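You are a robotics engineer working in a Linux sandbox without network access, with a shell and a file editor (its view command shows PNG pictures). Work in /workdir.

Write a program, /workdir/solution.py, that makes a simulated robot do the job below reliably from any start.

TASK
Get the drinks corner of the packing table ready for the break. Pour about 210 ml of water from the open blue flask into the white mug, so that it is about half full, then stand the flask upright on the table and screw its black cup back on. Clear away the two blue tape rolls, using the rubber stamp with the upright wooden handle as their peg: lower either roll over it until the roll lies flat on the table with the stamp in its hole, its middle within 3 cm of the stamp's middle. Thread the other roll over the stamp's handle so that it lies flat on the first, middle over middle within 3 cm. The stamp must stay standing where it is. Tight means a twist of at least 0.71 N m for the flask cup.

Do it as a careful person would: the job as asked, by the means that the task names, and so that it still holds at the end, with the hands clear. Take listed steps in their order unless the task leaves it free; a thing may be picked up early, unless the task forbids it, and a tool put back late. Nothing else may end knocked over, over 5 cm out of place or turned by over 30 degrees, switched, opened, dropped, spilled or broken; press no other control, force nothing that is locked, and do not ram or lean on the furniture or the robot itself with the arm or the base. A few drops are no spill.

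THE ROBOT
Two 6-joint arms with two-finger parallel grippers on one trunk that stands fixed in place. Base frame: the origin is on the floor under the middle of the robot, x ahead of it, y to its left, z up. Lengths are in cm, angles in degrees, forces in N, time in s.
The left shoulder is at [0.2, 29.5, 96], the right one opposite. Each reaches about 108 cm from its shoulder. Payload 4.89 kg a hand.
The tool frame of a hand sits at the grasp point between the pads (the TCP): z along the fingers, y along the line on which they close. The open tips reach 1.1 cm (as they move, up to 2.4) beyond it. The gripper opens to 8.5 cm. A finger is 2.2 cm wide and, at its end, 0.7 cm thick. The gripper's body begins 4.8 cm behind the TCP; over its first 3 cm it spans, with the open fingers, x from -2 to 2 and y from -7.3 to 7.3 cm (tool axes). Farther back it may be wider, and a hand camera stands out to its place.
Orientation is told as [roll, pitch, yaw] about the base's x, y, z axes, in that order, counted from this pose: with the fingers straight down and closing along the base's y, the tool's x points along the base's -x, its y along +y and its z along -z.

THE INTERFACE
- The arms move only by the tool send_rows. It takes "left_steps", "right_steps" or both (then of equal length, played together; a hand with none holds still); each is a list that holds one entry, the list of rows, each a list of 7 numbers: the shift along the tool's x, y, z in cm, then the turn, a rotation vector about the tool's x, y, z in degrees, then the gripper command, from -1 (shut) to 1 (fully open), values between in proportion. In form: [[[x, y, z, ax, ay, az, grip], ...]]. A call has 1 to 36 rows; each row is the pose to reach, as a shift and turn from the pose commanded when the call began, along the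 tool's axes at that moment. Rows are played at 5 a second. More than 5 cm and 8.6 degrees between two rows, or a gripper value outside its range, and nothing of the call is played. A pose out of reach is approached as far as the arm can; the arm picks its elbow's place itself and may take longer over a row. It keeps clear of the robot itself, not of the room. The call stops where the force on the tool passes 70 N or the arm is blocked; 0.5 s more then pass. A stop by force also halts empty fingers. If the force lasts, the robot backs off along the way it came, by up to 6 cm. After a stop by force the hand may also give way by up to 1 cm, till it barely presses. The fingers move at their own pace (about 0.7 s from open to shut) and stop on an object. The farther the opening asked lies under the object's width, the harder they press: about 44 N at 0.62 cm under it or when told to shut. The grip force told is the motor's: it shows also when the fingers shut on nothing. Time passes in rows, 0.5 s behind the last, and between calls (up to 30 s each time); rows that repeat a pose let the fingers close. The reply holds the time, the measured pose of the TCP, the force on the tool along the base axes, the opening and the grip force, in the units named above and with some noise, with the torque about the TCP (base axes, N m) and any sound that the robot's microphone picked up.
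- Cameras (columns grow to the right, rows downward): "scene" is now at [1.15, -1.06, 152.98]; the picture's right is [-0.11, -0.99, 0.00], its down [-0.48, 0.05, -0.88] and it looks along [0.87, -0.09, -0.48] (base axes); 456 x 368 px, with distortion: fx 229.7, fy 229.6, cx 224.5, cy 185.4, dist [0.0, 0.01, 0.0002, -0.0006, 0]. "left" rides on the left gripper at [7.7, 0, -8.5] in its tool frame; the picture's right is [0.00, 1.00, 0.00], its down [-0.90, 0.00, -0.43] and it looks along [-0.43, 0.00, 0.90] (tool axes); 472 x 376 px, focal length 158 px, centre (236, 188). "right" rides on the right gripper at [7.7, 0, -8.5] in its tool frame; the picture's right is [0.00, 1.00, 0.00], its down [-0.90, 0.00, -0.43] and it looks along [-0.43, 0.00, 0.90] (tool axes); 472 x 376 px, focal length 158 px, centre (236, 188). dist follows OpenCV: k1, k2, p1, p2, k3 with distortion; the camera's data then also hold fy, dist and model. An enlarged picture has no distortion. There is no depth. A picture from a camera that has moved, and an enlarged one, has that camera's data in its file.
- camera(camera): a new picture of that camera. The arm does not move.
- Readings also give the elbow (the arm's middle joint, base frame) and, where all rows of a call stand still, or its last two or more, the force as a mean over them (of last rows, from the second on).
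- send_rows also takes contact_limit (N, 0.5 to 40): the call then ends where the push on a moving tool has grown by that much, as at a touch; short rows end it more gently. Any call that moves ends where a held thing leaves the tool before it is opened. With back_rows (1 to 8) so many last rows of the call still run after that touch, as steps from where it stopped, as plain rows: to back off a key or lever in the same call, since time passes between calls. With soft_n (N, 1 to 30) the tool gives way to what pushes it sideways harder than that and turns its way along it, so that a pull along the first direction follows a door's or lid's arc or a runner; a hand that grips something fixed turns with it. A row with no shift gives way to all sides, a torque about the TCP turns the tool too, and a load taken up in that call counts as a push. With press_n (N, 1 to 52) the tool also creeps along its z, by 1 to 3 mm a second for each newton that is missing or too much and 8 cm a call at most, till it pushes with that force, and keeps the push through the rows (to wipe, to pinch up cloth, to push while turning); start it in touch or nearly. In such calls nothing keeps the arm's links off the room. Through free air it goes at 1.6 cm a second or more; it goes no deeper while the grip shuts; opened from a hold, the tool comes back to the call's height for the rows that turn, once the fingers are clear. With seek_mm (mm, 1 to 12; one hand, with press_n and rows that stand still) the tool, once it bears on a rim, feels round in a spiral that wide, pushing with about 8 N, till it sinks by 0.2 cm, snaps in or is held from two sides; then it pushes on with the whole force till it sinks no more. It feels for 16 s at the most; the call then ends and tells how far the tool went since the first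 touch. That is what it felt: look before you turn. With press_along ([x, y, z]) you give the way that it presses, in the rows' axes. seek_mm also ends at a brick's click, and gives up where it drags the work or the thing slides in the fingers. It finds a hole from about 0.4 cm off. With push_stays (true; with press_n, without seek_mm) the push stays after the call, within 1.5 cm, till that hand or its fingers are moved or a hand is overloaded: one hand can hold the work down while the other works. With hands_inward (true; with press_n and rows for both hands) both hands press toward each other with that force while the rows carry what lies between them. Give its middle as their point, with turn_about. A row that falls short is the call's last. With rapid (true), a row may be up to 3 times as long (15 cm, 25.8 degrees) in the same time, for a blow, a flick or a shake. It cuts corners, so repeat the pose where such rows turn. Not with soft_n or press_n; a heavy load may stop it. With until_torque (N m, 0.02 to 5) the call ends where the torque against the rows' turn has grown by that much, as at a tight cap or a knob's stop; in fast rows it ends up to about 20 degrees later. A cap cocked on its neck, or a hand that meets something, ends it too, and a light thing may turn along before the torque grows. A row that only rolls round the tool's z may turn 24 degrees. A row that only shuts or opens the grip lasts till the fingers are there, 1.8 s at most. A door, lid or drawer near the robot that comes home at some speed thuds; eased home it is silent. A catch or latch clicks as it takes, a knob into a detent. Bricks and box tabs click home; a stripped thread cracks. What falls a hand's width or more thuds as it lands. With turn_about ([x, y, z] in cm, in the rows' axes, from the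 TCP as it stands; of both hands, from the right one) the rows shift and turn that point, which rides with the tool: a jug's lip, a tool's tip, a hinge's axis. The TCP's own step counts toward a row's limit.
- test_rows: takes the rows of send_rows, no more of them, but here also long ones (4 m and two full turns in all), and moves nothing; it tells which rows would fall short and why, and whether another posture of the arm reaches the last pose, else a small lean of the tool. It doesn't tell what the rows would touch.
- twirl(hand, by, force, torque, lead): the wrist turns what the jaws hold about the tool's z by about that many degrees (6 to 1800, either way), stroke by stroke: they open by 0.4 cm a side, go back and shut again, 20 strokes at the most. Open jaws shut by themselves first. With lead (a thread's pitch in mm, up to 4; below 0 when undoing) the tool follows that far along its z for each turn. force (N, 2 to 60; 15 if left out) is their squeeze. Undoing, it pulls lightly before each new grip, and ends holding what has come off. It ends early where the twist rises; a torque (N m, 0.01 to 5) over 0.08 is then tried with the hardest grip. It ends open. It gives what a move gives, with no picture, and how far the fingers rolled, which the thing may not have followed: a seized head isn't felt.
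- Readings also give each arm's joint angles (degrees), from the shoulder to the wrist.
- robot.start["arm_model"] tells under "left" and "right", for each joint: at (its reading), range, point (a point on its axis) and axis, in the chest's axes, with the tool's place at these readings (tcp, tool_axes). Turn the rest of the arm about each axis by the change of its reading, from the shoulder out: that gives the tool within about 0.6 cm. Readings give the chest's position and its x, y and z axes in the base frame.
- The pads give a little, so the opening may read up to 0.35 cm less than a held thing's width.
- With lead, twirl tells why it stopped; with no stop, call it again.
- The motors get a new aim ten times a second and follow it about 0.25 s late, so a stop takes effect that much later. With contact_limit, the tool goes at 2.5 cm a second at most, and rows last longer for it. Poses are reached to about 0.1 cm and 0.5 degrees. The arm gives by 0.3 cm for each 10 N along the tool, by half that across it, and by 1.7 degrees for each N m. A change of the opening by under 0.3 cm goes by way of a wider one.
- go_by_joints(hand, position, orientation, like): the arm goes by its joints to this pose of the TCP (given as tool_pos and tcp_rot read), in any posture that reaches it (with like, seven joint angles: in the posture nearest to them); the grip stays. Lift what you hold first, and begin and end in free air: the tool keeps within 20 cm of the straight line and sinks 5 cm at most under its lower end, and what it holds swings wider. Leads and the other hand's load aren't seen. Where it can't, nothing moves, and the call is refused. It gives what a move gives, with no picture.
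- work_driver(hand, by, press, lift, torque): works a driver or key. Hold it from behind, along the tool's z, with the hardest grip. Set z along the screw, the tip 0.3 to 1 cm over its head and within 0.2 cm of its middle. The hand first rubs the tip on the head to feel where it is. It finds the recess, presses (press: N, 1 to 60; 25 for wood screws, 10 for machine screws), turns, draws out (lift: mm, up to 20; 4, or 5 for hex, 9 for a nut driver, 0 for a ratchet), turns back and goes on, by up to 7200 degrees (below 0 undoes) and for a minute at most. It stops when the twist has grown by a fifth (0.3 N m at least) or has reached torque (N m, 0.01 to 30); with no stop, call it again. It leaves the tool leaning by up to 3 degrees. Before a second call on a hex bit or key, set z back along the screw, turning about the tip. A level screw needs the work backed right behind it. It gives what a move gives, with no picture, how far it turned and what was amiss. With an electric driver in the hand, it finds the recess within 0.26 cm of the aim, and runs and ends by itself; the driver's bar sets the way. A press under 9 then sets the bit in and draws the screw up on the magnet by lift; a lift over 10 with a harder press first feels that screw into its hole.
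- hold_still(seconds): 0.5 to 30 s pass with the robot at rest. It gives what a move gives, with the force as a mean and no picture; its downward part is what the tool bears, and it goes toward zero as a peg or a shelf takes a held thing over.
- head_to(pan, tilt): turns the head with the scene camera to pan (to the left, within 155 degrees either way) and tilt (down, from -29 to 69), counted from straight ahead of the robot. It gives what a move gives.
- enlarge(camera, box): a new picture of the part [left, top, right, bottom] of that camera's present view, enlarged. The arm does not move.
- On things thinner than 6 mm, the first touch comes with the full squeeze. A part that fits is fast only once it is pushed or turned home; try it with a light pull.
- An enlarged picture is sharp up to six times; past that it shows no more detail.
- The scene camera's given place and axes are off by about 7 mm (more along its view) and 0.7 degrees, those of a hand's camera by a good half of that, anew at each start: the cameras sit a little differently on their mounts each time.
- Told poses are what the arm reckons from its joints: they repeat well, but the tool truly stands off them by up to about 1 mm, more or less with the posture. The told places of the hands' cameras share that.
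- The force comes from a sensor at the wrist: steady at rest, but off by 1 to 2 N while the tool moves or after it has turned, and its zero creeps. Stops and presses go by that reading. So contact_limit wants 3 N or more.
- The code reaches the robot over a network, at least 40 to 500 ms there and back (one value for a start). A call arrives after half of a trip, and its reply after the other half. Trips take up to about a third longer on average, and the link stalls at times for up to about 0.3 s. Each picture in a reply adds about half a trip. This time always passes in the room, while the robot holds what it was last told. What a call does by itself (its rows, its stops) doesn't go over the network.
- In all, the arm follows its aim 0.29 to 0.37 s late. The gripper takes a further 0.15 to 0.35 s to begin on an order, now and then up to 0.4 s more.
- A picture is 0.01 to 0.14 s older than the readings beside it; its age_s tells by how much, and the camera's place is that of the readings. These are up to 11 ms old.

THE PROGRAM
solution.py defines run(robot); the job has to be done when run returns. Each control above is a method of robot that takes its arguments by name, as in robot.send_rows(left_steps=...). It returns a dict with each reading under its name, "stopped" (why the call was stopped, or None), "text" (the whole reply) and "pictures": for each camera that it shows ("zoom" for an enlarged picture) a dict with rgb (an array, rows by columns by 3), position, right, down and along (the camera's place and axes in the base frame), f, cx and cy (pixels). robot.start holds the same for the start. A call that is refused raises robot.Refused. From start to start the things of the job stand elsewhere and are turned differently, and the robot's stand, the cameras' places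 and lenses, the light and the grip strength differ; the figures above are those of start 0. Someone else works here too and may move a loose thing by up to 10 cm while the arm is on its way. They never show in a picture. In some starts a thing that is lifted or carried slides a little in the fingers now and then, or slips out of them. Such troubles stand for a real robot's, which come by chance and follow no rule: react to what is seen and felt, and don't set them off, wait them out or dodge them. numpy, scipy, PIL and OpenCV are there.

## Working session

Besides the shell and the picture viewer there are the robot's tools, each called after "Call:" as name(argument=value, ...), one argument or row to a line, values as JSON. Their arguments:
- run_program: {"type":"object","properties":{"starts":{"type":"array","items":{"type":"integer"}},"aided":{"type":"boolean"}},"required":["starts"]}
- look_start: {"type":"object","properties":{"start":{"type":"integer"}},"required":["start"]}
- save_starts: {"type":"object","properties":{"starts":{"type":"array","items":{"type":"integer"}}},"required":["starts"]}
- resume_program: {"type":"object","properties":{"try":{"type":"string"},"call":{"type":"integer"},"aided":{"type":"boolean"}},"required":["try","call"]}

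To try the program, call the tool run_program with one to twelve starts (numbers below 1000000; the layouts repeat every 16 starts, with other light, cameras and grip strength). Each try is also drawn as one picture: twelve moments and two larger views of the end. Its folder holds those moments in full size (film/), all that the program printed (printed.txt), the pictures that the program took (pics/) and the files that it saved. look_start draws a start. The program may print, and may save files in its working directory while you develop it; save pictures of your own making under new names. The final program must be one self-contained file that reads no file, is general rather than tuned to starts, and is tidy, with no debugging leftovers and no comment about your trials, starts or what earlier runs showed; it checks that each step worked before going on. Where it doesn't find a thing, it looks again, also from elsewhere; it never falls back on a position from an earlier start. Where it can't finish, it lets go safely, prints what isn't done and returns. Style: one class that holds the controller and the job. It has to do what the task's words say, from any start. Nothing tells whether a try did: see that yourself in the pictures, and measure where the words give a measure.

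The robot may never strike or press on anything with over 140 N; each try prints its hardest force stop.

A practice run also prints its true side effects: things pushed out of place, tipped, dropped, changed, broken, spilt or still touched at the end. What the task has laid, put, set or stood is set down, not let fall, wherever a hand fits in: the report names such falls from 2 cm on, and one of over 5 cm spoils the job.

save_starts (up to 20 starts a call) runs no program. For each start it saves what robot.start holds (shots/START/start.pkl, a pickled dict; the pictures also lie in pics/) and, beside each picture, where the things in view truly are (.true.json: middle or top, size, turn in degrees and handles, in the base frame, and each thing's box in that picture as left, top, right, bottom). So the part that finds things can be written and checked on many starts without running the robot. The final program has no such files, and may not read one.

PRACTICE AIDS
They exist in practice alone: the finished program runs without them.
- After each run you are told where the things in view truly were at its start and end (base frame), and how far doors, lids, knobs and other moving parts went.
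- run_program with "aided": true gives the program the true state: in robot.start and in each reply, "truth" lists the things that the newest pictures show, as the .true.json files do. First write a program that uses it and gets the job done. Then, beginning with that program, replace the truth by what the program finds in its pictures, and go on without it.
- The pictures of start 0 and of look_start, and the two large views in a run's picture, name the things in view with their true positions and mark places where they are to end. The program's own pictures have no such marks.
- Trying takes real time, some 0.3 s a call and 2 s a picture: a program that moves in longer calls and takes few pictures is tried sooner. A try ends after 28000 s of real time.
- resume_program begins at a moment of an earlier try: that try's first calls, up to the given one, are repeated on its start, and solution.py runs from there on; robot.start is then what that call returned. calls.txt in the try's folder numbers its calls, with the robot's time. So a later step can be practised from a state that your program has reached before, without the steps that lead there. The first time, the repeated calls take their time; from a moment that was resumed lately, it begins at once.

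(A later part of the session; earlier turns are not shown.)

```bash
cd /workdir; sed -n 1,420p dev/core.py
```

```text
"""Pours water from the flask into the mug, closes the flask and stacks two tape rolls over the stamp.

Lengths are in cm and angles in degrees. A pose is a 4 x 4 matrix; that of a thing sits at the middle of its foot.
"""
import heapq
from functools import partial
from itertools import product
from types import SimpleNamespace

import cv2
import numpy as np
from numpy.linalg import inv, norm
from scipy import ndimage
from scipy.spatial.transform import Rotation

HANDS = ("left", "right")
ROLLS = ("roll 1", "roll 2")
THINGS = ("flask", "cup", "mug", "stamp") + ROLLS
UP = np.array([0.0, 0.0, 1.0])

# The robot.
UPPER_ARM, FOREARM, WRIST_INSET, WRIST_LINK, TOOL_LENGTH = 42.5, 39.2, 13.4, 10.0, 24.2
HAND_CAMERA = np.array([7.7, 0.0, -8.5])
OPEN = 8.5

# The workplace: the part of the table that is searched, and the room left to what else stands there.
TABLE_HEIGHT = 90.0
AREA_X, AREA_Y = (48.0, 108.0), (-60.0, 60.0)
FREE_DEPTH = 41.0
CLUTTER_HEIGHT = 9.0
SIDE_LIMIT = 74.0

# The things: radius and height of the room each takes, and the mug's inside.
SIZE = {"flask": (3.8, 26.5), "cup": (3.7, 6.6), "mug": (7.4, 8.0), "stamp": (3.0, 7.9), "roll": (5.6, 2.5)}
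GRIP_WIDTH = {"flask": 7.4, "cup": 7.25, "roll": 1.9}
FLASK_HEIGHT, LIP_RADIUS = 25.3, 2.6
CUP_SEAT, CUP_LEAD = 19.9, 0.35
MUG_BORE, MUG_FLOOR = 4.0, 0.3
ROLL_HEIGHT = 2.5

# How far a fit may shift and turn a thing from its guess, along and about the thing's own axes.
STANDING = (5.0, 5.0, 0.02, 0.01, 0.01, 20.0)
UNCALIBRATED = (5.0, 5.0, 1.0, 0.5, 0.5, 20.0)
LOOSE = (1.0, 1.0, 1.0, 8.0, 8.0, 0.01)
UNTILTED = (1.0, 1.0, 1.0, 0.01, 0.01, 0.01)

# The job.
WATER_ML, AFTERFLOW_ML, ML_PER_NEWTON = 210.0, 10.0, 102.0
TIGHT_NM = 0.71
FLASK_GRIP, SIDE_TILT = 11.5, 62.0
CUP_GRIP, CUP_HOVER = 4.8, 8.0
ROLL_TILT, ROLL_OPENING, ROLL_RELEASE, ROLL_HOVER = 45.0, 4.2, 2.8, 12.0
LIFT = 4.5
LEAST_ROOM = 0.2
MOVED = 1.2
ATTEMPTS = 12


def frame(shift=(0, 0, 0), turn=(0, 0, 0)):
    """The pose with this position and rotation vector."""
    pose = np.eye(4)
    pose[:3, :3] = cv2.Rodrigues(np.radians(np.asarray(turn, float)))[0]
    pose[:3, 3] = shift
    return pose


def turn_of(pose):
    return Rotation.from_matrix(pose[:3, :3]).as_rotvec(degrees=True)


def lean_of(pose):
    return np.degrees(np.arccos(np.clip(pose[2, 2], -1, 1)))


def carried(pose, points):
    return np.asarray(points) @ pose[:3, :3].T + pose[:3, 3]


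def apart(one, other):
    return norm(one[:3, 3] - other[:3, 3])


def bearing(vector):
    return np.degrees(np.arctan2(vector[1], vector[0]))


def heading(azimuth, elevation=0.0):
    a, e = np.radians([azimuth, elevation])
    return np.array([np.cos(a) * np.cos(e), np.sin(a) * np.cos(e), np.sin(e)])


def hand_pose(position, azimuth, tilt=0.0, roll=0.0):
    """A tool pose whose fingers are tilted from straight down toward the azimuth."""
    return frame(position, UP * azimuth) @ frame(turn=(0, 180 - tilt, 0)) @ frame(turn=UP * roll)


def lathe(*profile, count=72):
    """Points on the rings of a profile of (height, radius) pairs."""
    angle = np.linspace(0, 2 * np.pi, count, endpoint=False)
    return np.vstack([np.c_[r * np.cos(angle), r * np.sin(angle), np.full(count, z)] for z, r in profile])


# How each thing looks: its colour and its convex parts, as a solid, a hole or a thin line of that colour.
SOLID, HOLE, LINE = 1, -1, 0
STAMP_BLOCK = np.vstack([lathe((0.42, 0.2), (1.8, 0.2), count=12) + (x, y, 0)
                         for x, y in product((-2.55, 2.55), (-1.16, 1.16))])
LOOKS = {
    "flask": ("blue", [(lathe((1.3, 3.67), (19.2, 3.67)), SOLID), (lathe((19.0, 2.64), (25.2, 2.64)), SOLID)]),
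    "cup": ("black", [(lathe((0.0, 3.7), (1.7, 3.6), (6.0, 3.37), (6.3, 3.17), (6.6, 2.75)), SOLID)]),
    "mug": ("navy", [(lathe((7.8, 4.35)), LINE)]),
    "stamp": ("wood", [(STAMP_BLOCK, SOLID), (lathe((3.8, 0.76), (6.6, 1.55), (7.7, 1.14)), SOLID)]),
    "roll": ("blue", [(lathe((0.0, 5.55), (2.5, 5.55)), SOLID), (lathe((2.5, 4.15)), HOLE)]),
}


def kind_of(name):
    return name.split()[0]


def leeway_of(name):
    """How freely a thing off the table is fitted; the cup's outline is too round to tell its lean."""
    return UNTILTED if name == "cup" else LOOSE


class DrinksCorner:
    """The controller and the job. A step that cannot be done raises RuntimeError."""

    def __init__(self, robot):
        self.robot = robot
        self.state = robot.start
        chest = np.array(self.state["chest position"])
        self.base = {hand: chest + self.state["arm_model"][hand]["point"][0] for hand in HANDS}
        self.opening = {hand: OPEN for hand in HANDS}
        self.mount = {camera: np.eye(4) for camera in HANDS + ("scene",)}
        self.table = TABLE_HEIGHT
        self.front = AREA_X[0]
        self.right_end = 0.0
        self.clutter = None
        self.things = {}
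        self.unseen = set(THINGS)
        self.held = {}
        self.way_out = {}
        self.seats = {}
        self.settled = set()
        self.water = 0.0
        self.poured = False

    # ---------------------------------------------------------------- the arms and the room they need

    def tool(self, hand):
        pose = frame(self.state[hand + "_tool_pos"])
        turn = Rotation.from_euler("xyz", self.state[hand + "_tcp_rot"], degrees=True)
        pose[:3, :3] = turn.as_matrix() @ np.diag([-1.0, 1.0, -1.0])
        return pose

    def home(self, hand):
        """A resting pose out of the head's view of the table."""
        return hand_pose(self.base[hand] + (29, 8 * np.sign(self.base[hand][1]), 34), 0)

    def arm_balls(self, hand, poses):
        """Which tool poses the arm reaches with room to spare, and balls (x, y, z, radius) covering it in each."""
        base, inward = self.base[hand], -np.sign(self.base[hand][1])
        tool_x, tool_z = poses[:, :3, 0], poses[:, :3, 2]
        wrist = poses[:, :3, 3] - TOOL_LENGTH * tool_z - base
        radius = np.maximum(norm(wrist[:, :2], axis=1), WRIST_INSET)
        azimuth = np.arctan2(wrist[:, 1], wrist[:, 0]) - inward * np.arcsin(WRIST_INSET / radius)
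        ahead = np.c_[np.cos(azimuth), np.sin(azimuth), np.zeros(len(poses))]
        side = np.cross(UP, ahead)
        link = np.cross(tool_z, side)
        wrist_bend = norm(link, axis=1)
        link /= wrist_bend[:, None] + 1e-9
        knee = wrist - WRIST_LINK * link
        end = knee - inward * WRIST_INSET * side
        span = norm(end, axis=1)
        rise = np.arctan2(end[:, 2], (end * ahead).sum(1))
        rise += np.arccos(np.clip((UPPER_ARM ** 2 + span ** 2 - FOREARM ** 2) / (2 * UPPER_ARM * span), -1, 1))
        elbow = UPPER_ARM * (np.cos(rise)[:, None] * ahead + np.sin(rise)[:, None] * UP)
        reached = ((span < UPPER_ARM + FOREARM - 1.2) & ((end * ahead).sum(1) > 8) & (span > 20)
                   & (wrist_bend > 0.4) & ((tool_x * link).sum(1) < np.cos(np.radians(10)))
                   & ((link * ahead).sum(1) > -0.2))
        joints = [(wrist - 5 * link, 4.4), (knee - 1.5 * link, 5.4), (elbow + inward * 7 * side, 6.5),
                  (elbow + inward * 14 * side, 7.5)]
        joints += [(knee + share * (end - knee), 4.8) for share in (0.35, 0.7, 1.05)]
        joints += [(end + share * (elbow - end), 4.6 + 1.8 * share) for share in np.linspace(0.14, 1, 7)]
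        return reached, np.stack([np.c_[base + at, np.full(len(poses), r)] for at, r in joints], axis=1)

    @staticmethod
    def hand_balls(opening, load):
        """Balls covering the gripper, its camera and its load, in the tool frame."""
        half = opening / 2
        tip = np.sqrt(5.75 ** 2 - (half - 0.57) ** 2) - 3.3
        balls = [(0, 0, z, 4.4) for z in (-10, -13.5, -17, -21)]
        balls += [(0, 0, -25.5, 5.4), (8.3, 0, -9.8, 2.2), (5.5, 0, -10, 1.5)]
        for side in (-1, 1):
            balls += [(0, side * (half + 0.2), tip - 1.0, 1.1), (0, side * (half + 0.5), tip - 2.8, 1.3),
                      (0, side * (half + 1.6), tip - 4.8, 1.8), (0, side * (half / 2 + 3.6), -5.4, 1.8),
                      (0, side * 5.2, -7.8, 1.9)]
        if load:
            cover = {"flask": [(0, 0, z, 4.0) for z in (3, 6.5, 10, 13.5, 17)] + [(0, 0, 23, 3.1)],
                     "cup": [(0, 0, 3.3, 4.3)],
                     "roll": [(*at, 1.6) for at in lathe((1.25, 4.3), count=10)]}[kind_of(load.name)]
            balls += [(*carried(load.pose, ball[:3]), ball[3]) for ball in cover]
        return np.array(balls)

    def body(self, hand, poses, opening=None, load=None):
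        """Which poses can be taken, and the balls of arm, hand and load in each; grip and load default to now."""
        poses = np.asarray(poses)
        reached, arm = self.arm_balls(hand, poses)
        over_table = arm[..., 0] + arm[..., 3] > self.front - 2
        reached &= ~(over_table & (arm[..., 2] - arm[..., 3] < self.table + 1.5)).any(1)
        local = self.hand_balls(opening or self.state[hand + "_opening"], load or self.held.get(hand))
        balls = np.tile(local, (len(poses), 1, 1))
        balls[..., :3] = np.einsum("nij,mj->nmi", poses[:, :3, :3], local[:, :3]) + poses[:, None, :3, 3]
        return reached, np.concatenate([arm, balls], axis=1)

    def other_arm(self, hand):
        other = HANDS[hand == "left"]
        return self.body(other, [self.tool(other)])[1][0]

    @staticmethod
    def gap_to_block(balls, beside, top):
        above = balls[..., 2] - top
        outside = np.hypot(np.maximum(beside, 0), np.maximum(above, 0))
        return outside + np.minimum(np.maximum(beside, above), 0) - balls[..., 3]

    def gap_to_thing(self, balls, name, pose):
        radius, height = SIZE[kind_of(name)]
        middle = carried(pose, UP * height / 2)
        return self.gap_to_block(balls, norm(balls[..., :2] - middle[:2], axis=-1) - radius, middle[2] + height / 2)

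    def gap_to_things(self, balls, ignore=()):
        skipped = set(ignore) | {load.name for load in self.held.values()}
        gaps = [self.gap_to_thing(balls, name, pose) for name, pose in self.things.items() if name not in skipped]
        return np.min(gaps + [np.full(balls.shape[:-1], 99.0)], axis=0)

    def gap_to_room(self, balls):
        """The gap to the side wall, the tall things along the back of the table and the clutter on it."""
        back = max([self.front + FREE_DEPTH] + [pose[0, 3] + 8 for pose in self.things.values()])
        behind = np.maximum(back - balls[..., 0], self.table + 14 - balls[..., 2])
        gap = np.minimum(behind, SIDE_LIMIT + balls[..., 1]) - balls[..., 3]
        if self.clutter is None:
            return gap
        cells = [balls[..., 0] - AREA_X[0], balls[..., 1] - AREA_Y[0]]
        beside = ndimage.map_coordinates(self.clutter, cells, order=1, mode="nearest")
        return np.minimum(gap, self.gap_to_block(balls, beside, self.table + CLUTTER_HEIGHT))

    @staticmethod
    def gap_to_balls(balls, others):
        at, to = balls[..., :3], others[:, :3]
        squares = (at ** 2).sum(-1)[..., None] + (to ** 2).sum(-1) - 2 * at @ to.T
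        return (np.sqrt(np.abs(squares)) - others[:, 3]).min(-1) - balls[..., 3]

    def clearance(self, hand, poses, ignore=(), others=None, **grip):
        """The least gap round the arm in each pose; far below zero for a pose out of reach."""
        reached, balls = self.body(hand, poses, **grip)
        gap = np.minimum(self.gap_to_things(balls, ignore), self.gap_to_room(balls))
        if others is not None:
            gap = np.minimum(gap, self.gap_to_balls(balls, others) - 1)
        return np.where(reached, gap.min(1), -99.0)

    @staticmethod
    def sight_lines(eye, points):
        """Balls of no size strung from each point toward the eye."""
        share = np.linspace(0, 1, 40)[:, None] ** 2
        along = points[..., None, :] + share * (eye - points)[..., None, :]
        return np.concatenate([along, np.zeros_like(along[..., :1])], axis=-1)

    # ---------------------------------------------------------------- moving

    @staticmethod
    def line(start, goal, step=4.0, swing=7.5):
        """Rows from start to goal that set off and arrive gently."""
        shift, turn = goal[:3, 3] - start[:3, 3], turn_of(inv(start) @ goal)
        length = max(norm(shift) / step, norm(turn) / swing)
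        pace = np.r_[0.25, 0.6, np.ones(int(np.ceil(length - 1.7))), 0.6, 0.25] if length > 0.7 else np.ones(2)
        return [frame(shift * share) @ start @ frame(turn=turn * share) for share in np.cumsum(pace) / pace.sum()]

    def play(self, hand, poses, **options):
        """Takes the tool through the poses; returns why it stopped early, or None."""
        grip = 2 * self.opening[hand] / OPEN - 1
        for first in range(0, len(poses), 36):
            steps = inv(self.tool(hand)) @ np.array(poses[first:first + 36])
            rows = [np.r_[step[:3, 3], turn_of(step), grip].tolist() for step in steps]
            self.state = self.robot.send_rows(**{hand + "_steps": [rows]}, **options)
            if self.state["stopped"]:
                return self.state["stopped"]
        return None

    def move(self, hand, goal, step=2.0, **options):
        return self.play(hand, self.line(self.tool(hand), goal, step, 5.0), **options)

    def set_grip(self, hand, opening):
        """Opens or shuts the fingers and returns the width that they come to."""
        self.opening[hand] = opening
        self.play(hand, [self.tool(hand)] * 3)
        return self.state[hand + "_opening"]

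    def waypoints(self, hand, start, goal, load):
        """Poses that a way may lead through: raised, drawn back, and with a load also off to the sides."""
        halfway = frame((goal[:3, 3] - start[:3, 3]) / 2) @ start @ frame(turn=turn_of(inv(start) @ goal) / 2)
        poses = [] if load else [self.home(hand)]
        for pose in (start, halfway, goal):
            outward = bearing(pose[:3, 3] - self.base[hand])
            shifts = [UP * rise - back * heading(outward) for rise, back in product((0, 7, 14, 24, 34), (0, 10, 24))]
            if not load:
                lookout = self.base[hand] + 52 * heading(outward) + 34 * UP
                poses += [hand_pose(lookout, outward, 15, roll) for roll in (-90, 0, 90)]
            elif pose is not start:
                shifts += [14 * heading(azimuth) + UP * (level - pose[2, 3])
                           for azimuth, level in product(range(0, 360, 45), (start[2, 3], goal[2, 3]))]
            poses += [frame(shift) @ pose for shift in shifts if pose[2, 3] + shift[2] < self.table + 62]
        return poses

    def hazard(self, start, goal, load):
        """The extra cost of carrying a load along a line: it is best kept low and over bare table."""
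        feet = np.linspace((start @ load.pose)[:3, 3], (goal @ load.pose)[:3, 3], 12)
        below = np.array([(x, y, self.table, SIZE[kind_of(load.name)][0] + 2) for x, y, _ in feet])
        gap = np.min([self.gap_to_things(below, [load.name]), self.gap_to_room(below),
                      below[:, 0] - below[:, 3] - self.front, below[:, 1] - below[:, 3] - self.right_end], axis=0)
        return norm(feet[-1] - feet[0]) * np.mean(3 * (gap < 0) + 0.15 * (feet[:, 2] - self.table))

    def route(self, hand, start, goal, load=None, margin=3.0):
        """Rows along the cheapest way that keeps the margin from everything, except near its ends; or None."""
        nodes = [start, goal] + self.waypoints(hand, start, goal, load)
        room = partial(self.clearance, hand, ignore=[load and load.name], others=self.other_arm(hand), load=load)
        ends = room([start, goal])

        def free(one, other):
            poses = np.array(self.line(nodes[one], nodes[other], 2.0, 5.0))
            from_ends = norm(poses[:, None, :3, 3] - np.array([start[:3, 3], goal[:3, 3]]), axis=2)
            eased = np.where(ends > -50, ends - 0.4 + 0.15 * from_ends, np.where(from_ends < 4, ends, margin))
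            return (room(poses) >= np.minimum(eased.min(1), margin)).all()

        def effort(one, other):
            return apart(nodes[one], nodes[other]) + 12 * norm(nodes[one][:3, :3] - nodes[other][:3, :3])

        queue, seen = [(0.0, 0.0, [0])], set()
        while queue:
            _, cost, chain = heapq.heappop(queue)
            last = chain[-1]
            if last in seen or (len(chain) > 1 and not free(*chain[-2:])):
                continue
            if last == 1:
                step = 3.0 if load else 4.2
                return [pose for a, b in zip(chain, chain[1:]) for pose in self.line(nodes[a], nodes[b], step)]
            seen.add(last)
            for node in set(range(len(nodes))) - seen:
                so_far = cost + 5 + effort(last, node) + (self.hazard(nodes[last], nodes[node], load) if load else 0)
                heapq.heappush(queue, (so_far + effort(node, 1), so_far, chain + [node]))
        return None

    def travel(self, hand, goal):
        start, load = self.tool(hand), self.held.get(hand)
        if apart(start, goal) < 0.5 and norm(turn_of(inv(start) @ goal)) < 2:
            return
        rows = self.route(hand, start, goal, load) or self.route(hand, start, goal, load, margin=1.0)
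        if rows is None:
            raise RuntimeError(f"the {hand} arm finds no clear way")
        stopped = self.play(hand, rows)
        if stopped or apart(self.tool(hand), goal) > 2:
            raise RuntimeError(f"the {hand} arm did not get through ({stopped or 'it fell short'})")

    def park(self, hand):
        self.travel(hand, self.home(hand))

    def rest(self, seconds=0.5):
        self.state = self.robot.hold_still(seconds=seconds)

    # ---------------------------------------------------------------- pictures and outlines

    @staticmethod
    def as_view(camera, picture):
        """A picture with its camera's data and a map of how strongly each pixel shows each colour."""
        told = frame(picture["position"])
        told[:3, :3] = np.c_[picture["right"], picture["down"], picture["along"]]
        rgb = cv2.GaussianBlur(picture["rgb"].astype(np.float32), (0, 0), 0.9)
        blue = 2 * (rgb[..., 2] - rgb[..., 0]) / (rgb.sum(2) + 30)
        maps = {"blue": np.maximum(blue, 0), "wood": np.maximum(-blue, 0), "black": -0.6 * np.log(rgb.max(2) + 10),
                "navy": -np.log(rgb[..., 0] + rgb[..., 1] + 20)}
        return SimpleNamespace(camera=camera, told=told, f=picture["f"], rgb=rgb, maps=maps, tiles=None,
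                               size=np.array(rgb.shape[1::-1]), centre=np.array([picture["cx"], picture["cy"]]) - 0.5)

    def picture(self, camera):
        return self.as_view(camera, self.robot.camera(camera=camera)["pictures"][camera])

    def close_up(self, view, point, radius):
        """A new, enlarged picture of the ball round a point; None where that is out of view."""
        pixel, depth = self.project(view, point)
        if depth < 3 or not self.within(view, pixel):
            return None
        slant = norm(point - self.eye(view)[:3, 3]) / depth
        half = view.size * np.clip(radius * slant * view.f / depth / view.size[1], 1 / 12, 1 / 2)
        middle = np.clip(pixel, half, view.size - half)
        box = np.round(np.r_[middle - half, middle + half]).astype(int).tolist()
        return self.as_view(view.camera, self.robot.enlarge(camera=view.camera, box=box)["pictures"]["zoom"])

    def eye(self, view):
        return view.told @ self.mount[view.camera]

    def project(self, view, points):
        local = carried(inv(self.eye(view)), points)
        return local[..., :2] / np.maximum(local[..., 2:], 0.5) * view.f + view.centre, local[..., 2]

    @staticmethod
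    def within(view, pixels):
        return ((pixels > 2) & (pixels < view.size - 3)).all(-1)

    @staticmethod
    def sample(image, pixels):
        return ndimage.map_coordinates(image, [pixels[..., 1], pixels[..., 0]], order=1, mode="nearest")

    def outline(self, view, kind, pose):
        """Points of a thing (in its own frame) along its outline, their outward normals in the picture and sorts."""
        eye = carried(inv(pose), self.eye(view)[:3, 3])
        hole_edge_on = kind == "roll" and eye[2] - SIZE["roll"][1] < 0.2 * norm(eye)
        parts = []
        for cloud, sort in LOOKS[kind][1][:1 if hole_edge_on else None]:
            pixels, depth = self.project(view, carried(pose, cloud))
            hull = cv2.convexHull(pixels.astype(np.float32), returnPoints=False)[:, 0]
            hull = np.r_[hull, hull[0]]
```

```bash
cd /workdir; sed -n 420,830p dev/core.py
```

```text
            hull = np.r_[hull, hull[0]]
            parts.append((cloud[hull], pixels[hull].astype(np.float32), np.maximum(depth[hull], 0.5), sort))
        spacing = sum(cv2.arcLength(part[1], False) for part in parts) / 140
        found = []
        for cloud, pixels, depth, sort in parts:
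            sides = np.diff(pixels, axis=0)
            lengths = norm(sides, axis=1) + 1e-6
            run = np.r_[0, np.cumsum(lengths)]
            at = np.interp(np.arange(0, run[-1] - 1e-3, spacing + 1e-3), run, np.arange(len(run)))
            index, share = at.astype(int), (at % 1)[:, None]
            near, far = (1 - share) / depth[index, None], share / depth[index + 1, None]
            points = (near * cloud[index] + far * cloud[index + 1]) / (near + far)
            normals = sides[index, ::-1] * (1, -1) / lengths[index, None]
            covers = [part[1] for part in parts if part[1] is not pixels and part[3] == sort == SOLID]
            bare = [all(cv2.pointPolygonTest(cover, pixel.tolist(), True) < -2 for cover in covers)
                    for pixel in pixels[index] + share * sides[index]]
            found.append(np.c_[points, normals, np.full(len(points), sort)][np.array(bare, bool)])
        found = np.vstack(found)
        if kind == "flask" and "cup" in self.settled:
            found = found[found[:, 2] < CUP_SEAT - 1]
        return found[:, :3], found[:, 3:5], found[:, 5]

    def contrast(self, view, kind, pixels, across, sorts):
        """How well the picture shows the thing's edge at the pixels, probing one step across to either side."""
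        image = view.maps[LOOKS[kind][0]]
        inner, outer = self.sample(image, pixels - across), self.sample(image, pixels + across)
        if np.all(sorts == LINE):
            return 1.5 * (self.sample(image, pixels) - np.maximum(inner, outer))
        return (inner - outer) * sorts

    def edges(self, view, kind, pose, reach):
        """The edges within reach of the outline: its points, and the planes through the camera they should lie in."""
        points, normals, sorts = self.outline(view, kind, pose)
        pixels, depth = self.project(view, carried(pose, points))
        shown = self.within(view, pixels) & (depth > 2)
        per_cm = normals * (view.f / np.maximum(depth, 2))[:, None]
        span = np.maximum(reach, 3 / norm(per_cm, axis=1))
        offsets = np.linspace(-1, 1, 61)
        trial = pixels[:, None] + offsets[:, None] * (per_cm * span[:, None])[:, None]
        across = 1.5 * normals + (0.3 if kind == "mug" else reach / 30) * per_cm
        strength = self.contrast(view, kind, trial, across[:, None], sorts[:, None])
        strength = ndimage.gaussian_filter1d(strength, 2.5 / reach if kind == "mug" else 1, axis=1)
        best = strength.argmax(1)
        good = shown & (strength.max(1) > 0.13) & (abs(offsets[best]) < 1)
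        hits = (trial[np.arange(len(best)), best] - view.centre) / view.f
        planes = np.c_[normals, -(normals * hits).sum(1)]
        planes /= norm(planes, axis=1, keepdims=True)
        return points[good], planes[good], max(shown.sum(), 0.5 * len(points), 1)

    @staticmethod
    def robust_step(slopes, misses, spread, scale, so_far=0.0):
        """The change that best removes the misses, heedless of outliers and within the spread allowed."""
        stiffness = (0.1 / np.asarray(spread)) ** 2
        change = np.zeros(slopes.shape[1])
        for width in (3 * scale, 2 * scale, scale, scale, scale):
            weighted = slopes.T / (1 + ((misses + slopes @ change) / width) ** 2) ** 2
            change = -np.linalg.solve(weighted @ slopes + np.diag(stiffness), weighted @ misses + stiffness * so_far)
        return change

    def fit(self, view, kind, guess, spread, reach=1.2):
        """Fits a thing's outline to a picture. The support is the share of the outline that the picture bears out."""
        change = np.zeros(6)
        pose = guess
        for span in (reach, 0.7 * reach, 0.5, 0.3, 0.2):
            points, planes, expected = self.edges(view, kind, pose, span)
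            local = inv(self.eye(view)) @ pose
            normals = planes @ local[:3, :3]
            slopes = np.c_[normals, np.radians(np.cross(points, normals)) * (1, 1, kind == "stamp")]
            misses = (planes * carried(local, points)).sum(1)
            step = self.robust_step(slopes, misses, spread, span / 2.5, change)
            change += step
            pose = pose @ frame(step[:3], step[3:])
        close = abs(misses + slopes @ step) < max(0.1, norm(local[:3, 3]) / view.f)
        return SimpleNamespace(pose=pose, support=close.sum() / expected, view=view,
                               points=points[close], planes=planes[close])

    def search(self, view, kind, guesses, spread):
        """Fits of a kind of thing to its likeliest places within 5 cm of the guesses, the best first."""
        step = 0.35 if kind == "mug" else 0.7
        shifts = np.array(list(product(np.arange(-4.9, 5, step), np.arange(-4.9, 5, step), [0])))
        peaks = []
        for guess in guesses:
            pixel, depth = self.project(view, carried(guess, UP * SIZE[kind][1] / 2))
            if depth < 4 or (abs(pixel - view.size / 2) > view.size / 2 + 5 * view.f / depth).any():
                continue
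            points, normals, sorts = (column[::3] for column in self.outline(view, kind, guess))
            pixels, _ = self.project(view, carried(guess, points) + shifts[:, None])
            strength = self.contrast(view, kind, pixels, normals * 0.55 * view.f / depth, sorts)
            score = (np.clip(strength, -0.2, 0.5) * self.within(view, pixels)).mean(1)
            peaks.append((score.max(), frame(shifts[score.argmax()]) @ guess))
        peaks = sorted(peaks, key=lambda peak: -peak[0])[:6]
        fits = [self.fit(view, kind, pose @ frame(turn=UP * yaw), spread, 0.9) for score, pose in peaks
                if score > 0.08 for yaw in ((0, 60, 120) if kind == "stamp" else (0,))]
        return sorted(fits, key=lambda found: -found.support)

    # ---------------------------------------------------------------- finding the things

    def tiles(self, wide):
        """Pictures that together show the table in fair detail."""
        if wide.tiles is None:
            middles = [np.array([74.0, y, self.table + 8]) for y in (-33, 0, 33)]
            wide.tiles = [view for view in (self.close_up(wide, middle, 24) for middle in middles) if view]
            wide.tiles += [wide] * (wide.camera in HANDS)
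        return wide.tiles

    def is_own_place(self, name, pose):
        """False where the pose is that of the other roll."""
        return all(apart(pose, self.things[other]) > 2.2 for other in self.things
                   if other != name and kind_of(other) == kind_of(name))

    def confirm(self, name, wide, guess, spread=STANDING, least=0.55):
        """A close look for a thing near a guess; returns the fit, or None."""
        kind = kind_of(name)
        radius, height = SIZE[kind]
        view = self.close_up(wide, carried(guess, UP * height / 2), max(radius, height / 2) + 2.5)
        for found in self.search(view, kind, [guess], spread) if view else []:
            if found.support >= least and self.is_own_place(name, found.pose):
                return found
        return None

    def discover(self, name, wide, spread=STANDING):
        """Searches the whole table for a thing; returns the fit, or None."""
        places = product(np.arange(AREA_X[0] + 5, AREA_X[1], 9), np.arange(AREA_Y[0] + 5, AREA_Y[1], 9))
        guesses = [frame((x, y, self.table)) for x, y in places]
        fits = [found for view in self.tiles(wide) for found in self.search(view, kind_of(name), guesses, spread)]
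        tried = [self.things[other] for other in self.things if other != name and kind_of(other) == kind_of(name)]
        for found in sorted(fits, key=lambda found: -found.support):
            if found.support > 0.4 and len(tried) < 4 and all(apart(found.pose, pose) > 6 for pose in tried):
                tried.append(found.pose)
                found = self.confirm(name, wide, self.upright(found.pose), spread, least=0.66)
                if found:
                    return found
        return None

    def upright(self, pose):
        """The same place and turn, standing on the table."""
        return frame((*pose[:2, 3], self.table), UP * bearing(pose[:, 0]))

    def hidden_share(self, name, wide):
        """How much of a thing the arms and the other things hide from a camera."""
        pose = self.things[name]
        points = carried(pose, self.outline(wide, kind_of(name), pose)[0][::4])
        lines = self.sight_lines(self.eye(wide)[:3, 3], points)
        gap = self.gap_to_things(lines, ignore=[name])
        for hand in HANDS:
            gap = np.minimum(gap, self.gap_to_balls(lines, self.other_arm(hand)))
        return (gap.min(1) < 0).mean()

    def loose(self):
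        """The things that are neither held nor in their final place."""
        busy = self.settled | {load.name for load in self.held.values()}
        return [name for name in THINGS if name not in busy]

    def missing(self):
        return [name for name in self.loose() if name in self.unseen]

    def note(self, name, pose):
        self.things[name] = pose
        self.unseen.discard(name)

    def is_seated(self, name, camera):
        """Whether a camera sees the thing lying level in the seat that it was bound for."""
        found = self.confirm(name, self.picture(camera), self.seats[name], leeway_of(name), least=0.45)
        return bool(found) and apart(found.pose, self.seats[name]) < 1.8 and lean_of(found.pose) < 5

    def settle(self, name):
        """Books a thing as being in its seat; the cup counts as part of the flask from then on."""
        self.settled.add(name)
        self.things[name] = self.seats[name]
        if name == "cup":
            del self.things[name]

    def review(self):
        """The head looks whether any loose thing has been moved. The last place of a lost one is still kept clear."""
        wide = self.picture("scene")
        for name in self.loose():
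            found = name in self.things and self.confirm(name, wide, self.things[name]) or self.discover(name, wide)
            if found and (name in self.unseen or apart(found.pose, self.things[name]) > MOVED):
                self.note(name, found.pose)
            elif not found and name in self.things and self.hidden_share(name, wide) < 0.1:
                self.unseen.add(name)

    def lookouts(self, hand):
        """Takes a hand to three places over the table, turned differently in each, and yields its pictures."""
        outward = bearing(np.array([72.0, 0.0, 0.0]) - self.base[hand])
        side = np.sign(self.base[hand][1])
        for swing, reach, lowest, tilt, roll in ((20, 68, 22, 15, 75), (0, 62, 34, 20, 0), (-16, 68, 22, 15, -75)):
            above = self.base[hand] * (1, 1, 0) + reach * heading(outward + side * swing) + self.table * UP
            for height in range(lowest if "flask" in self.things else 34, 40, 4):
                pose = hand_pose(above + height * UP, outward + side * swing, tilt, side * roll)
                if self.clearance(hand, [pose], others=self.other_arm(hand))[0] > 4:
                    self.travel(hand, pose)
                    self.rest()
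                    yield self.picture(hand)
                    break

    def find(self, *names):
        """Makes sure of where the things are, with the hands' cameras for those that the head does not see."""
        for name in self.missing():
            if name in self.seats and self.is_seated(name, "scene"):
                self.settle(name)
        self.review()
        for hand in HANDS:
            for wide in self.lookouts(hand) if self.missing() else []:
                for name in self.missing():
                    found = self.discover(name, wide)
                    if found:
                        self.note(name, found.pose)
                if not self.missing():
                    break
            self.park(hand)
        for name in names:
            if name in self.missing():
                raise RuntimeError(f"the {kind_of(name)} is nowhere to be seen standing on the table")

    def survey(self):
        """Finds the things with all cameras, learns from that how the cameras sit, and maps the table."""
        self.state = self.robot.head_to(pan=0, tilt=38)
        self.rest()
        sightings = []

        def note_all(wide):
            for name in THINGS:
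                found = (self.confirm(name, wide, self.things[name], UNCALIBRATED, least=0.66)
                         if name in self.things else self.discover(name, wide, UNCALIBRATED))
                if found:
                    self.note(name, self.upright(found.pose))
                    sightings.append((name, found))

        overview = self.picture("scene")
        note_all(overview)
        self.find_front(overview)
        for hand in HANDS:
            for wide in self.lookouts(hand):
                note_all(wide)
            self.park(hand)
        self.calibrate(sightings)
        self.find()
        overview = self.picture("scene")
        self.find_front(overview)
        self.map_clutter(overview)

    def calibrate(self, sightings):
        """Adjusts the cameras' mounts, the things' places and the table's height until all sightings agree."""
        cameras = list(self.mount)
        if any(sum(found.view.camera == camera for _, found in sightings) < 3 for camera in cameras):
            raise RuntimeError("too few things were seen to calibrate the cameras")
        spread = np.r_[np.full(6 * len(cameras), 0.15), np.full(2 * len(THINGS), 9.0), 0.05]
        change = np.zeros(len(spread))
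        for scale in (1.5, 0.6, 0.3, 0.2):
            all_slopes, all_misses = [], []
            for name, found in sightings:
                eye = self.eye(found.view)
                pose = frame(self.things[name][:3, 3], UP * bearing(found.pose[:, 0]))
                local = carried(inv(eye) @ pose, found.points)
                normals = found.planes @ eye[:3, :3].T
                mount, place = 6 * cameras.index(found.view.camera), 6 * len(cameras) + 2 * THINGS.index(name)
                slopes = np.zeros((len(local), len(spread)))
                slopes[:, mount:mount + 6] = -np.c_[found.planes, np.radians(np.cross(local, found.planes))]
                slopes[:, [place, place + 1, -1]] = normals
                all_slopes.append(slopes)
                all_misses.append((found.planes * local).sum(1))
            step = self.robust_step(np.vstack(all_slopes), np.concatenate(all_misses), spread, scale, change)
            change += step
            self.table += step[-1]
            for camera, (shift, turn) in zip(cameras, step[:6 * len(cameras)].reshape(-1, 2, 3)):
                self.mount[camera] = self.mount[camera] @ frame(shift, turn)
            for name, shift in zip(THINGS, step[6 * len(cameras):-1].reshape(-1, 2)):
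                if name in self.things:
                    self.things[name] = self.upright(frame((*shift, 0)) @ self.things[name])

    def table_colours(self, overview, xs, ys):
        """A grid of points on the table's plane and the colours that the head sees there."""
        points = np.stack(np.broadcast_arrays(xs[:, None], ys, self.table), axis=-1)
        colours = np.zeros(points.shape)
        for view in self.tiles(overview):
            pixels, _ = self.project(view, points)
            shown = self.within(view, pixels)
            colours[shown] = np.stack([self.sample(view.rgb[..., k], pixels[shown]) for k in range(3)], axis=-1)
        return points, colours

    def find_front(self, overview):
        """Finds the table's front edge, the last long and sharp one before the things, and its right end."""
        xs = np.arange(AREA_X[0] - 2, min([pose[0, 3] for pose in self.things.values()] + [72.0]), 0.25)
        ys = np.arange(AREA_Y[0], 30.0)
        brightness = np.log(self.table_colours(overview, xs, ys)[1].sum(2) + 30)
        jumps = ndimage.maximum_filter1d(abs(brightness[4:] - brightness[:-4]), 3, axis=0)
        typical = np.median(jumps[:, ys > -30], axis=1)
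        row = np.flatnonzero(typical >= min(0.12, typical.max()))[-1]
        along = ndimage.median_filter(jumps[max(row - 8, 0):row + 3].max(0), 3)
        self.front = xs[row]
        self.right_end = ys[(along < 0.08) & (ys < 0)].max(initial=ys[0])

    def map_clutter(self, overview):
        """Maps the distance to whatever colourful stands on the table and is none of the job's things."""
        points, colours = self.table_colours(overview, np.arange(*AREA_X), np.arange(*AREA_Y))
        colourful = np.ptp(colours, axis=2) > 0.53 * (colours.max(2) + 15)
        lines = self.sight_lines(self.eye(overview)[:3, 3], points[colourful])
        colourful[colourful] = self.gap_to_things(lines).min(1) > 1.5
        patches, _ = ndimage.label(ndimage.binary_closing(colourful, np.ones((3, 3))))
        large = patches[ndimage.binary_erosion(patches > 0, np.ones((7, 7)))]
        if large.size:
            self.clutter = ndimage.distance_transform_edt(~np.isin(patches, large)) - 0.5

    def water_in_mug(self, view, mug):
        """The millilitres that the tinted water's edge on the mug's far wall stands for; None if there is no edge."""
        eye = carried(inv(mug), self.eye(view)[:3, 3])
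        heights = np.arange(MUG_FLOOR + 0.2, 7.2, 0.04)
        wall = np.array([heading(bearing(-eye) + angle) for angle in range(-80, 81, 2)]) * MUG_BORE
        points = wall[:, None] + heights[:, None] * UP
        at_rim = points + (eye - points) * ((7.9 - heights) / (eye[2] - heights))[:, None]
        pixels, _ = self.project(view, carried(mug, points))
        red, green, blue = (np.log(self.sample(view.rgb[..., k], pixels) + 10) for k in range(3))
        shown = (norm(at_rim[..., :2], axis=2) < MUG_BORE - 0.15) & self.within(view, pixels)
        shown &= ~ndimage.binary_dilation(blue - green > 0.3, np.ones((3, 9)))
        tint = ndimage.uniform_filter(green - red - 0.5 * (blue - green) - 0.15 * green, (3, 5))
        jumps = np.clip(tint[:, :-6] - tint[:, 6:], -0.1, 0.1)
        usable = ndimage.minimum_filter1d(shown, 11, axis=1)[:, 3:-3]
        strength = (jumps * usable).sum(0) / np.maximum(usable.sum(0), 20)
        if strength.max() < 0.022:
            return None
        peak = np.maximum(strength - 0.8 * strength.max(), 0) * (abs(np.arange(len(strength)) - strength.argmax()) < 6)
        return np.pi * MUG_BORE ** 2 * (np.average(heights[3:-3], weights=peak) - MUG_FLOOR)

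    # ---------------------------------------------------------------- choosing grips and places

    def room_along(self, hand, poses, offsets, **options):
        """For each pose, the least clearance over its copies shifted by the offsets."""
        shifted = np.repeat(np.array(poses)[:, None], len(offsets), axis=1)
        shifted[..., :3, 3] += np.array(offsets)
        return self.clearance(hand, shifted.reshape(-1, 4, 4), **options).reshape(len(poses), -1).min(1)

    @staticmethod
    def drawn_back(grip, distance):
        """A side grip's pose, this far before the flask."""
        return frame(-distance * heading(bearing(grip[:, 2]))) @ grip

    def side_stages(self, grip):
        return [self.drawn_back(grip, distance) for distance in (10, 7.5, 5, 2.5, 0, 0)]

    @staticmethod
    def top_stages(grip):
        return [frame(rise * UP) @ grip for rise in (9, 4, 0)]

    def flask_grip(self, hand, foot, heights=(FLASK_GRIP,), ignore=("flask",), others=None):
        """The roomiest grip round the body of the flask standing at foot, as (room, tool pose)."""
        outward = bearing(foot - self.base[hand])
        choices = list(product(range(-60, 61, 12), heights))
        grips = [hand_pose(foot + height * UP, outward + swing, SIDE_TILT) for swing, height in choices]
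        ways = [self.drawn_back(grip, distance) for grip in grips for distance in (0, 5, 10)]
        room = self.clearance(hand, ways, ignore, others, opening=OPEN).reshape(-1, 3).min(1)
        best = np.argmax(np.minimum(room, 3.5) - [0.01 * abs(swing) + 0.3 * height for swing, height in choices])
        return room[best], grips[best]

    def top_grip(self, hand, foot, rise, **options):
        """The roomiest grip from above on the cup at foot, with a way in from rise above it, as (room, tool pose)."""
        outward = bearing(foot - self.base[hand])
        swings = np.arange(-90, 91, 30)
        grips = [hand_pose(foot + CUP_GRIP * UP, outward + swing) for swing in swings]
        room = self.room_along(hand, grips, [0 * UP, rise * UP], opening=OPEN, **options)
        best = np.argmax(np.minimum(room, 4.0) - 0.005 * abs(swings))
        return room[best], grips[best]

    def roll_plans(self, name, level):
        """Ways to take a roll by its wall and lay it round the stamp, the best first.

        The hand leans along the wall, so that its knuckles pass beside the stamp's knob, and the inner finger
        comes to lie along the stamp's long side.
        """
        roll, stamp = self.things[name], self.things["stamp"]
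        plans = []
        for hand, side in product(HANDS, (-1, 1)):
            grip = hand_pose((-0.8, 4.5 * side, 3.2), 0, ROLL_TILT)
            load = SimpleNamespace(name=name, pose=inv(grip))
            outward = bearing(roll[:3, 3] - self.base[hand])
            swings, skews = np.arange(-72, 73, 8), np.tile(np.arange(-24, 25, 8), 2)
            yaws = skews + np.repeat([0, 180], len(skews) // 2)
            picks = [frame(roll[:3, 3], UP * (outward + swing)) @ grip for swing in swings]
            seats = [stamp @ frame(turn=UP * yaw) @ frame((-0.2, 0.25 * side, ROLL_HEIGHT * level)) for yaw in yaws]
            lays = [seat @ grip for seat in seats]
            passed = ["stamp", "cup", name] + [other for other in ROLLS if level]
            pick_room = self.room_along(hand, picks, np.outer((0, 4, 9), UP), ignore=["cup", name],
                                        opening=ROLL_OPENING)
            lay_room = self.room_along(hand, lays, np.outer((0, 5, ROLL_HOVER - ROLL_HEIGHT * level), UP),
                                       ignore=passed, opening=ROLL_RELEASE, load=load)
            room = np.minimum(pick_room[:, None], lay_room)
            merit = np.minimum(room, 3.5) - 0.008 * abs(swings)[:, None] - 0.03 * abs(skews)
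            pick, lay = np.unravel_index(merit.argmax(), merit.shape)
            if room[pick, lay] >= LEAST_ROOM:
                plans.append(SimpleNamespace(name=name, hand=hand, load=load, grip=picks[pick], seat=seats[lay],
                                             lay=lays[lay], room=room[pick, lay], merit=merit[pick, lay]))
        return sorted(plans, key=lambda plan: -plan.merit)

    def roll_plan(self, level):
        """The best plan with clear ways for the next roll, or None. The roll nearer to the stamp goes first."""
        for name in sorted(set(ROLLS) - self.settled, key=lambda name: apart(self.things[name], self.things["stamp"])):
            for plan in self.roll_plans(name, level):
                over_stamp = frame((ROLL_HOVER - ROLL_HEIGHT * level) * UP) @ plan.lay
                if (self.route(plan.hand, self.tool(plan.hand), self.top_stages(plan.grip)[0])
                        and self.route(plan.hand, frame(LIFT * UP) @ plan.grip, over_stamp, plan.load)):
                    return plan
        return None

    def closing_plan(self):
        """Which hand turns the cup and which one holds the flask, their grips and their least room; or None."""
        foot, plans = self.things["flask"][:3, 3], []
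        for turner, holder in (HANDS[::-1], HANDS):
            plan = SimpleNamespace(turner=turner, holder=holder)
            plan.room, plan.turn = self.top_grip(turner, foot + CUP_SEAT * UP, CUP_HOVER, ignore=["flask", "cup"])
            if plan.room > 0 and "cup" in self.things:
                room, plan.pick = self.top_grip(turner, self.things["cup"][:3, 3], 9, ignore=["cup"])
```

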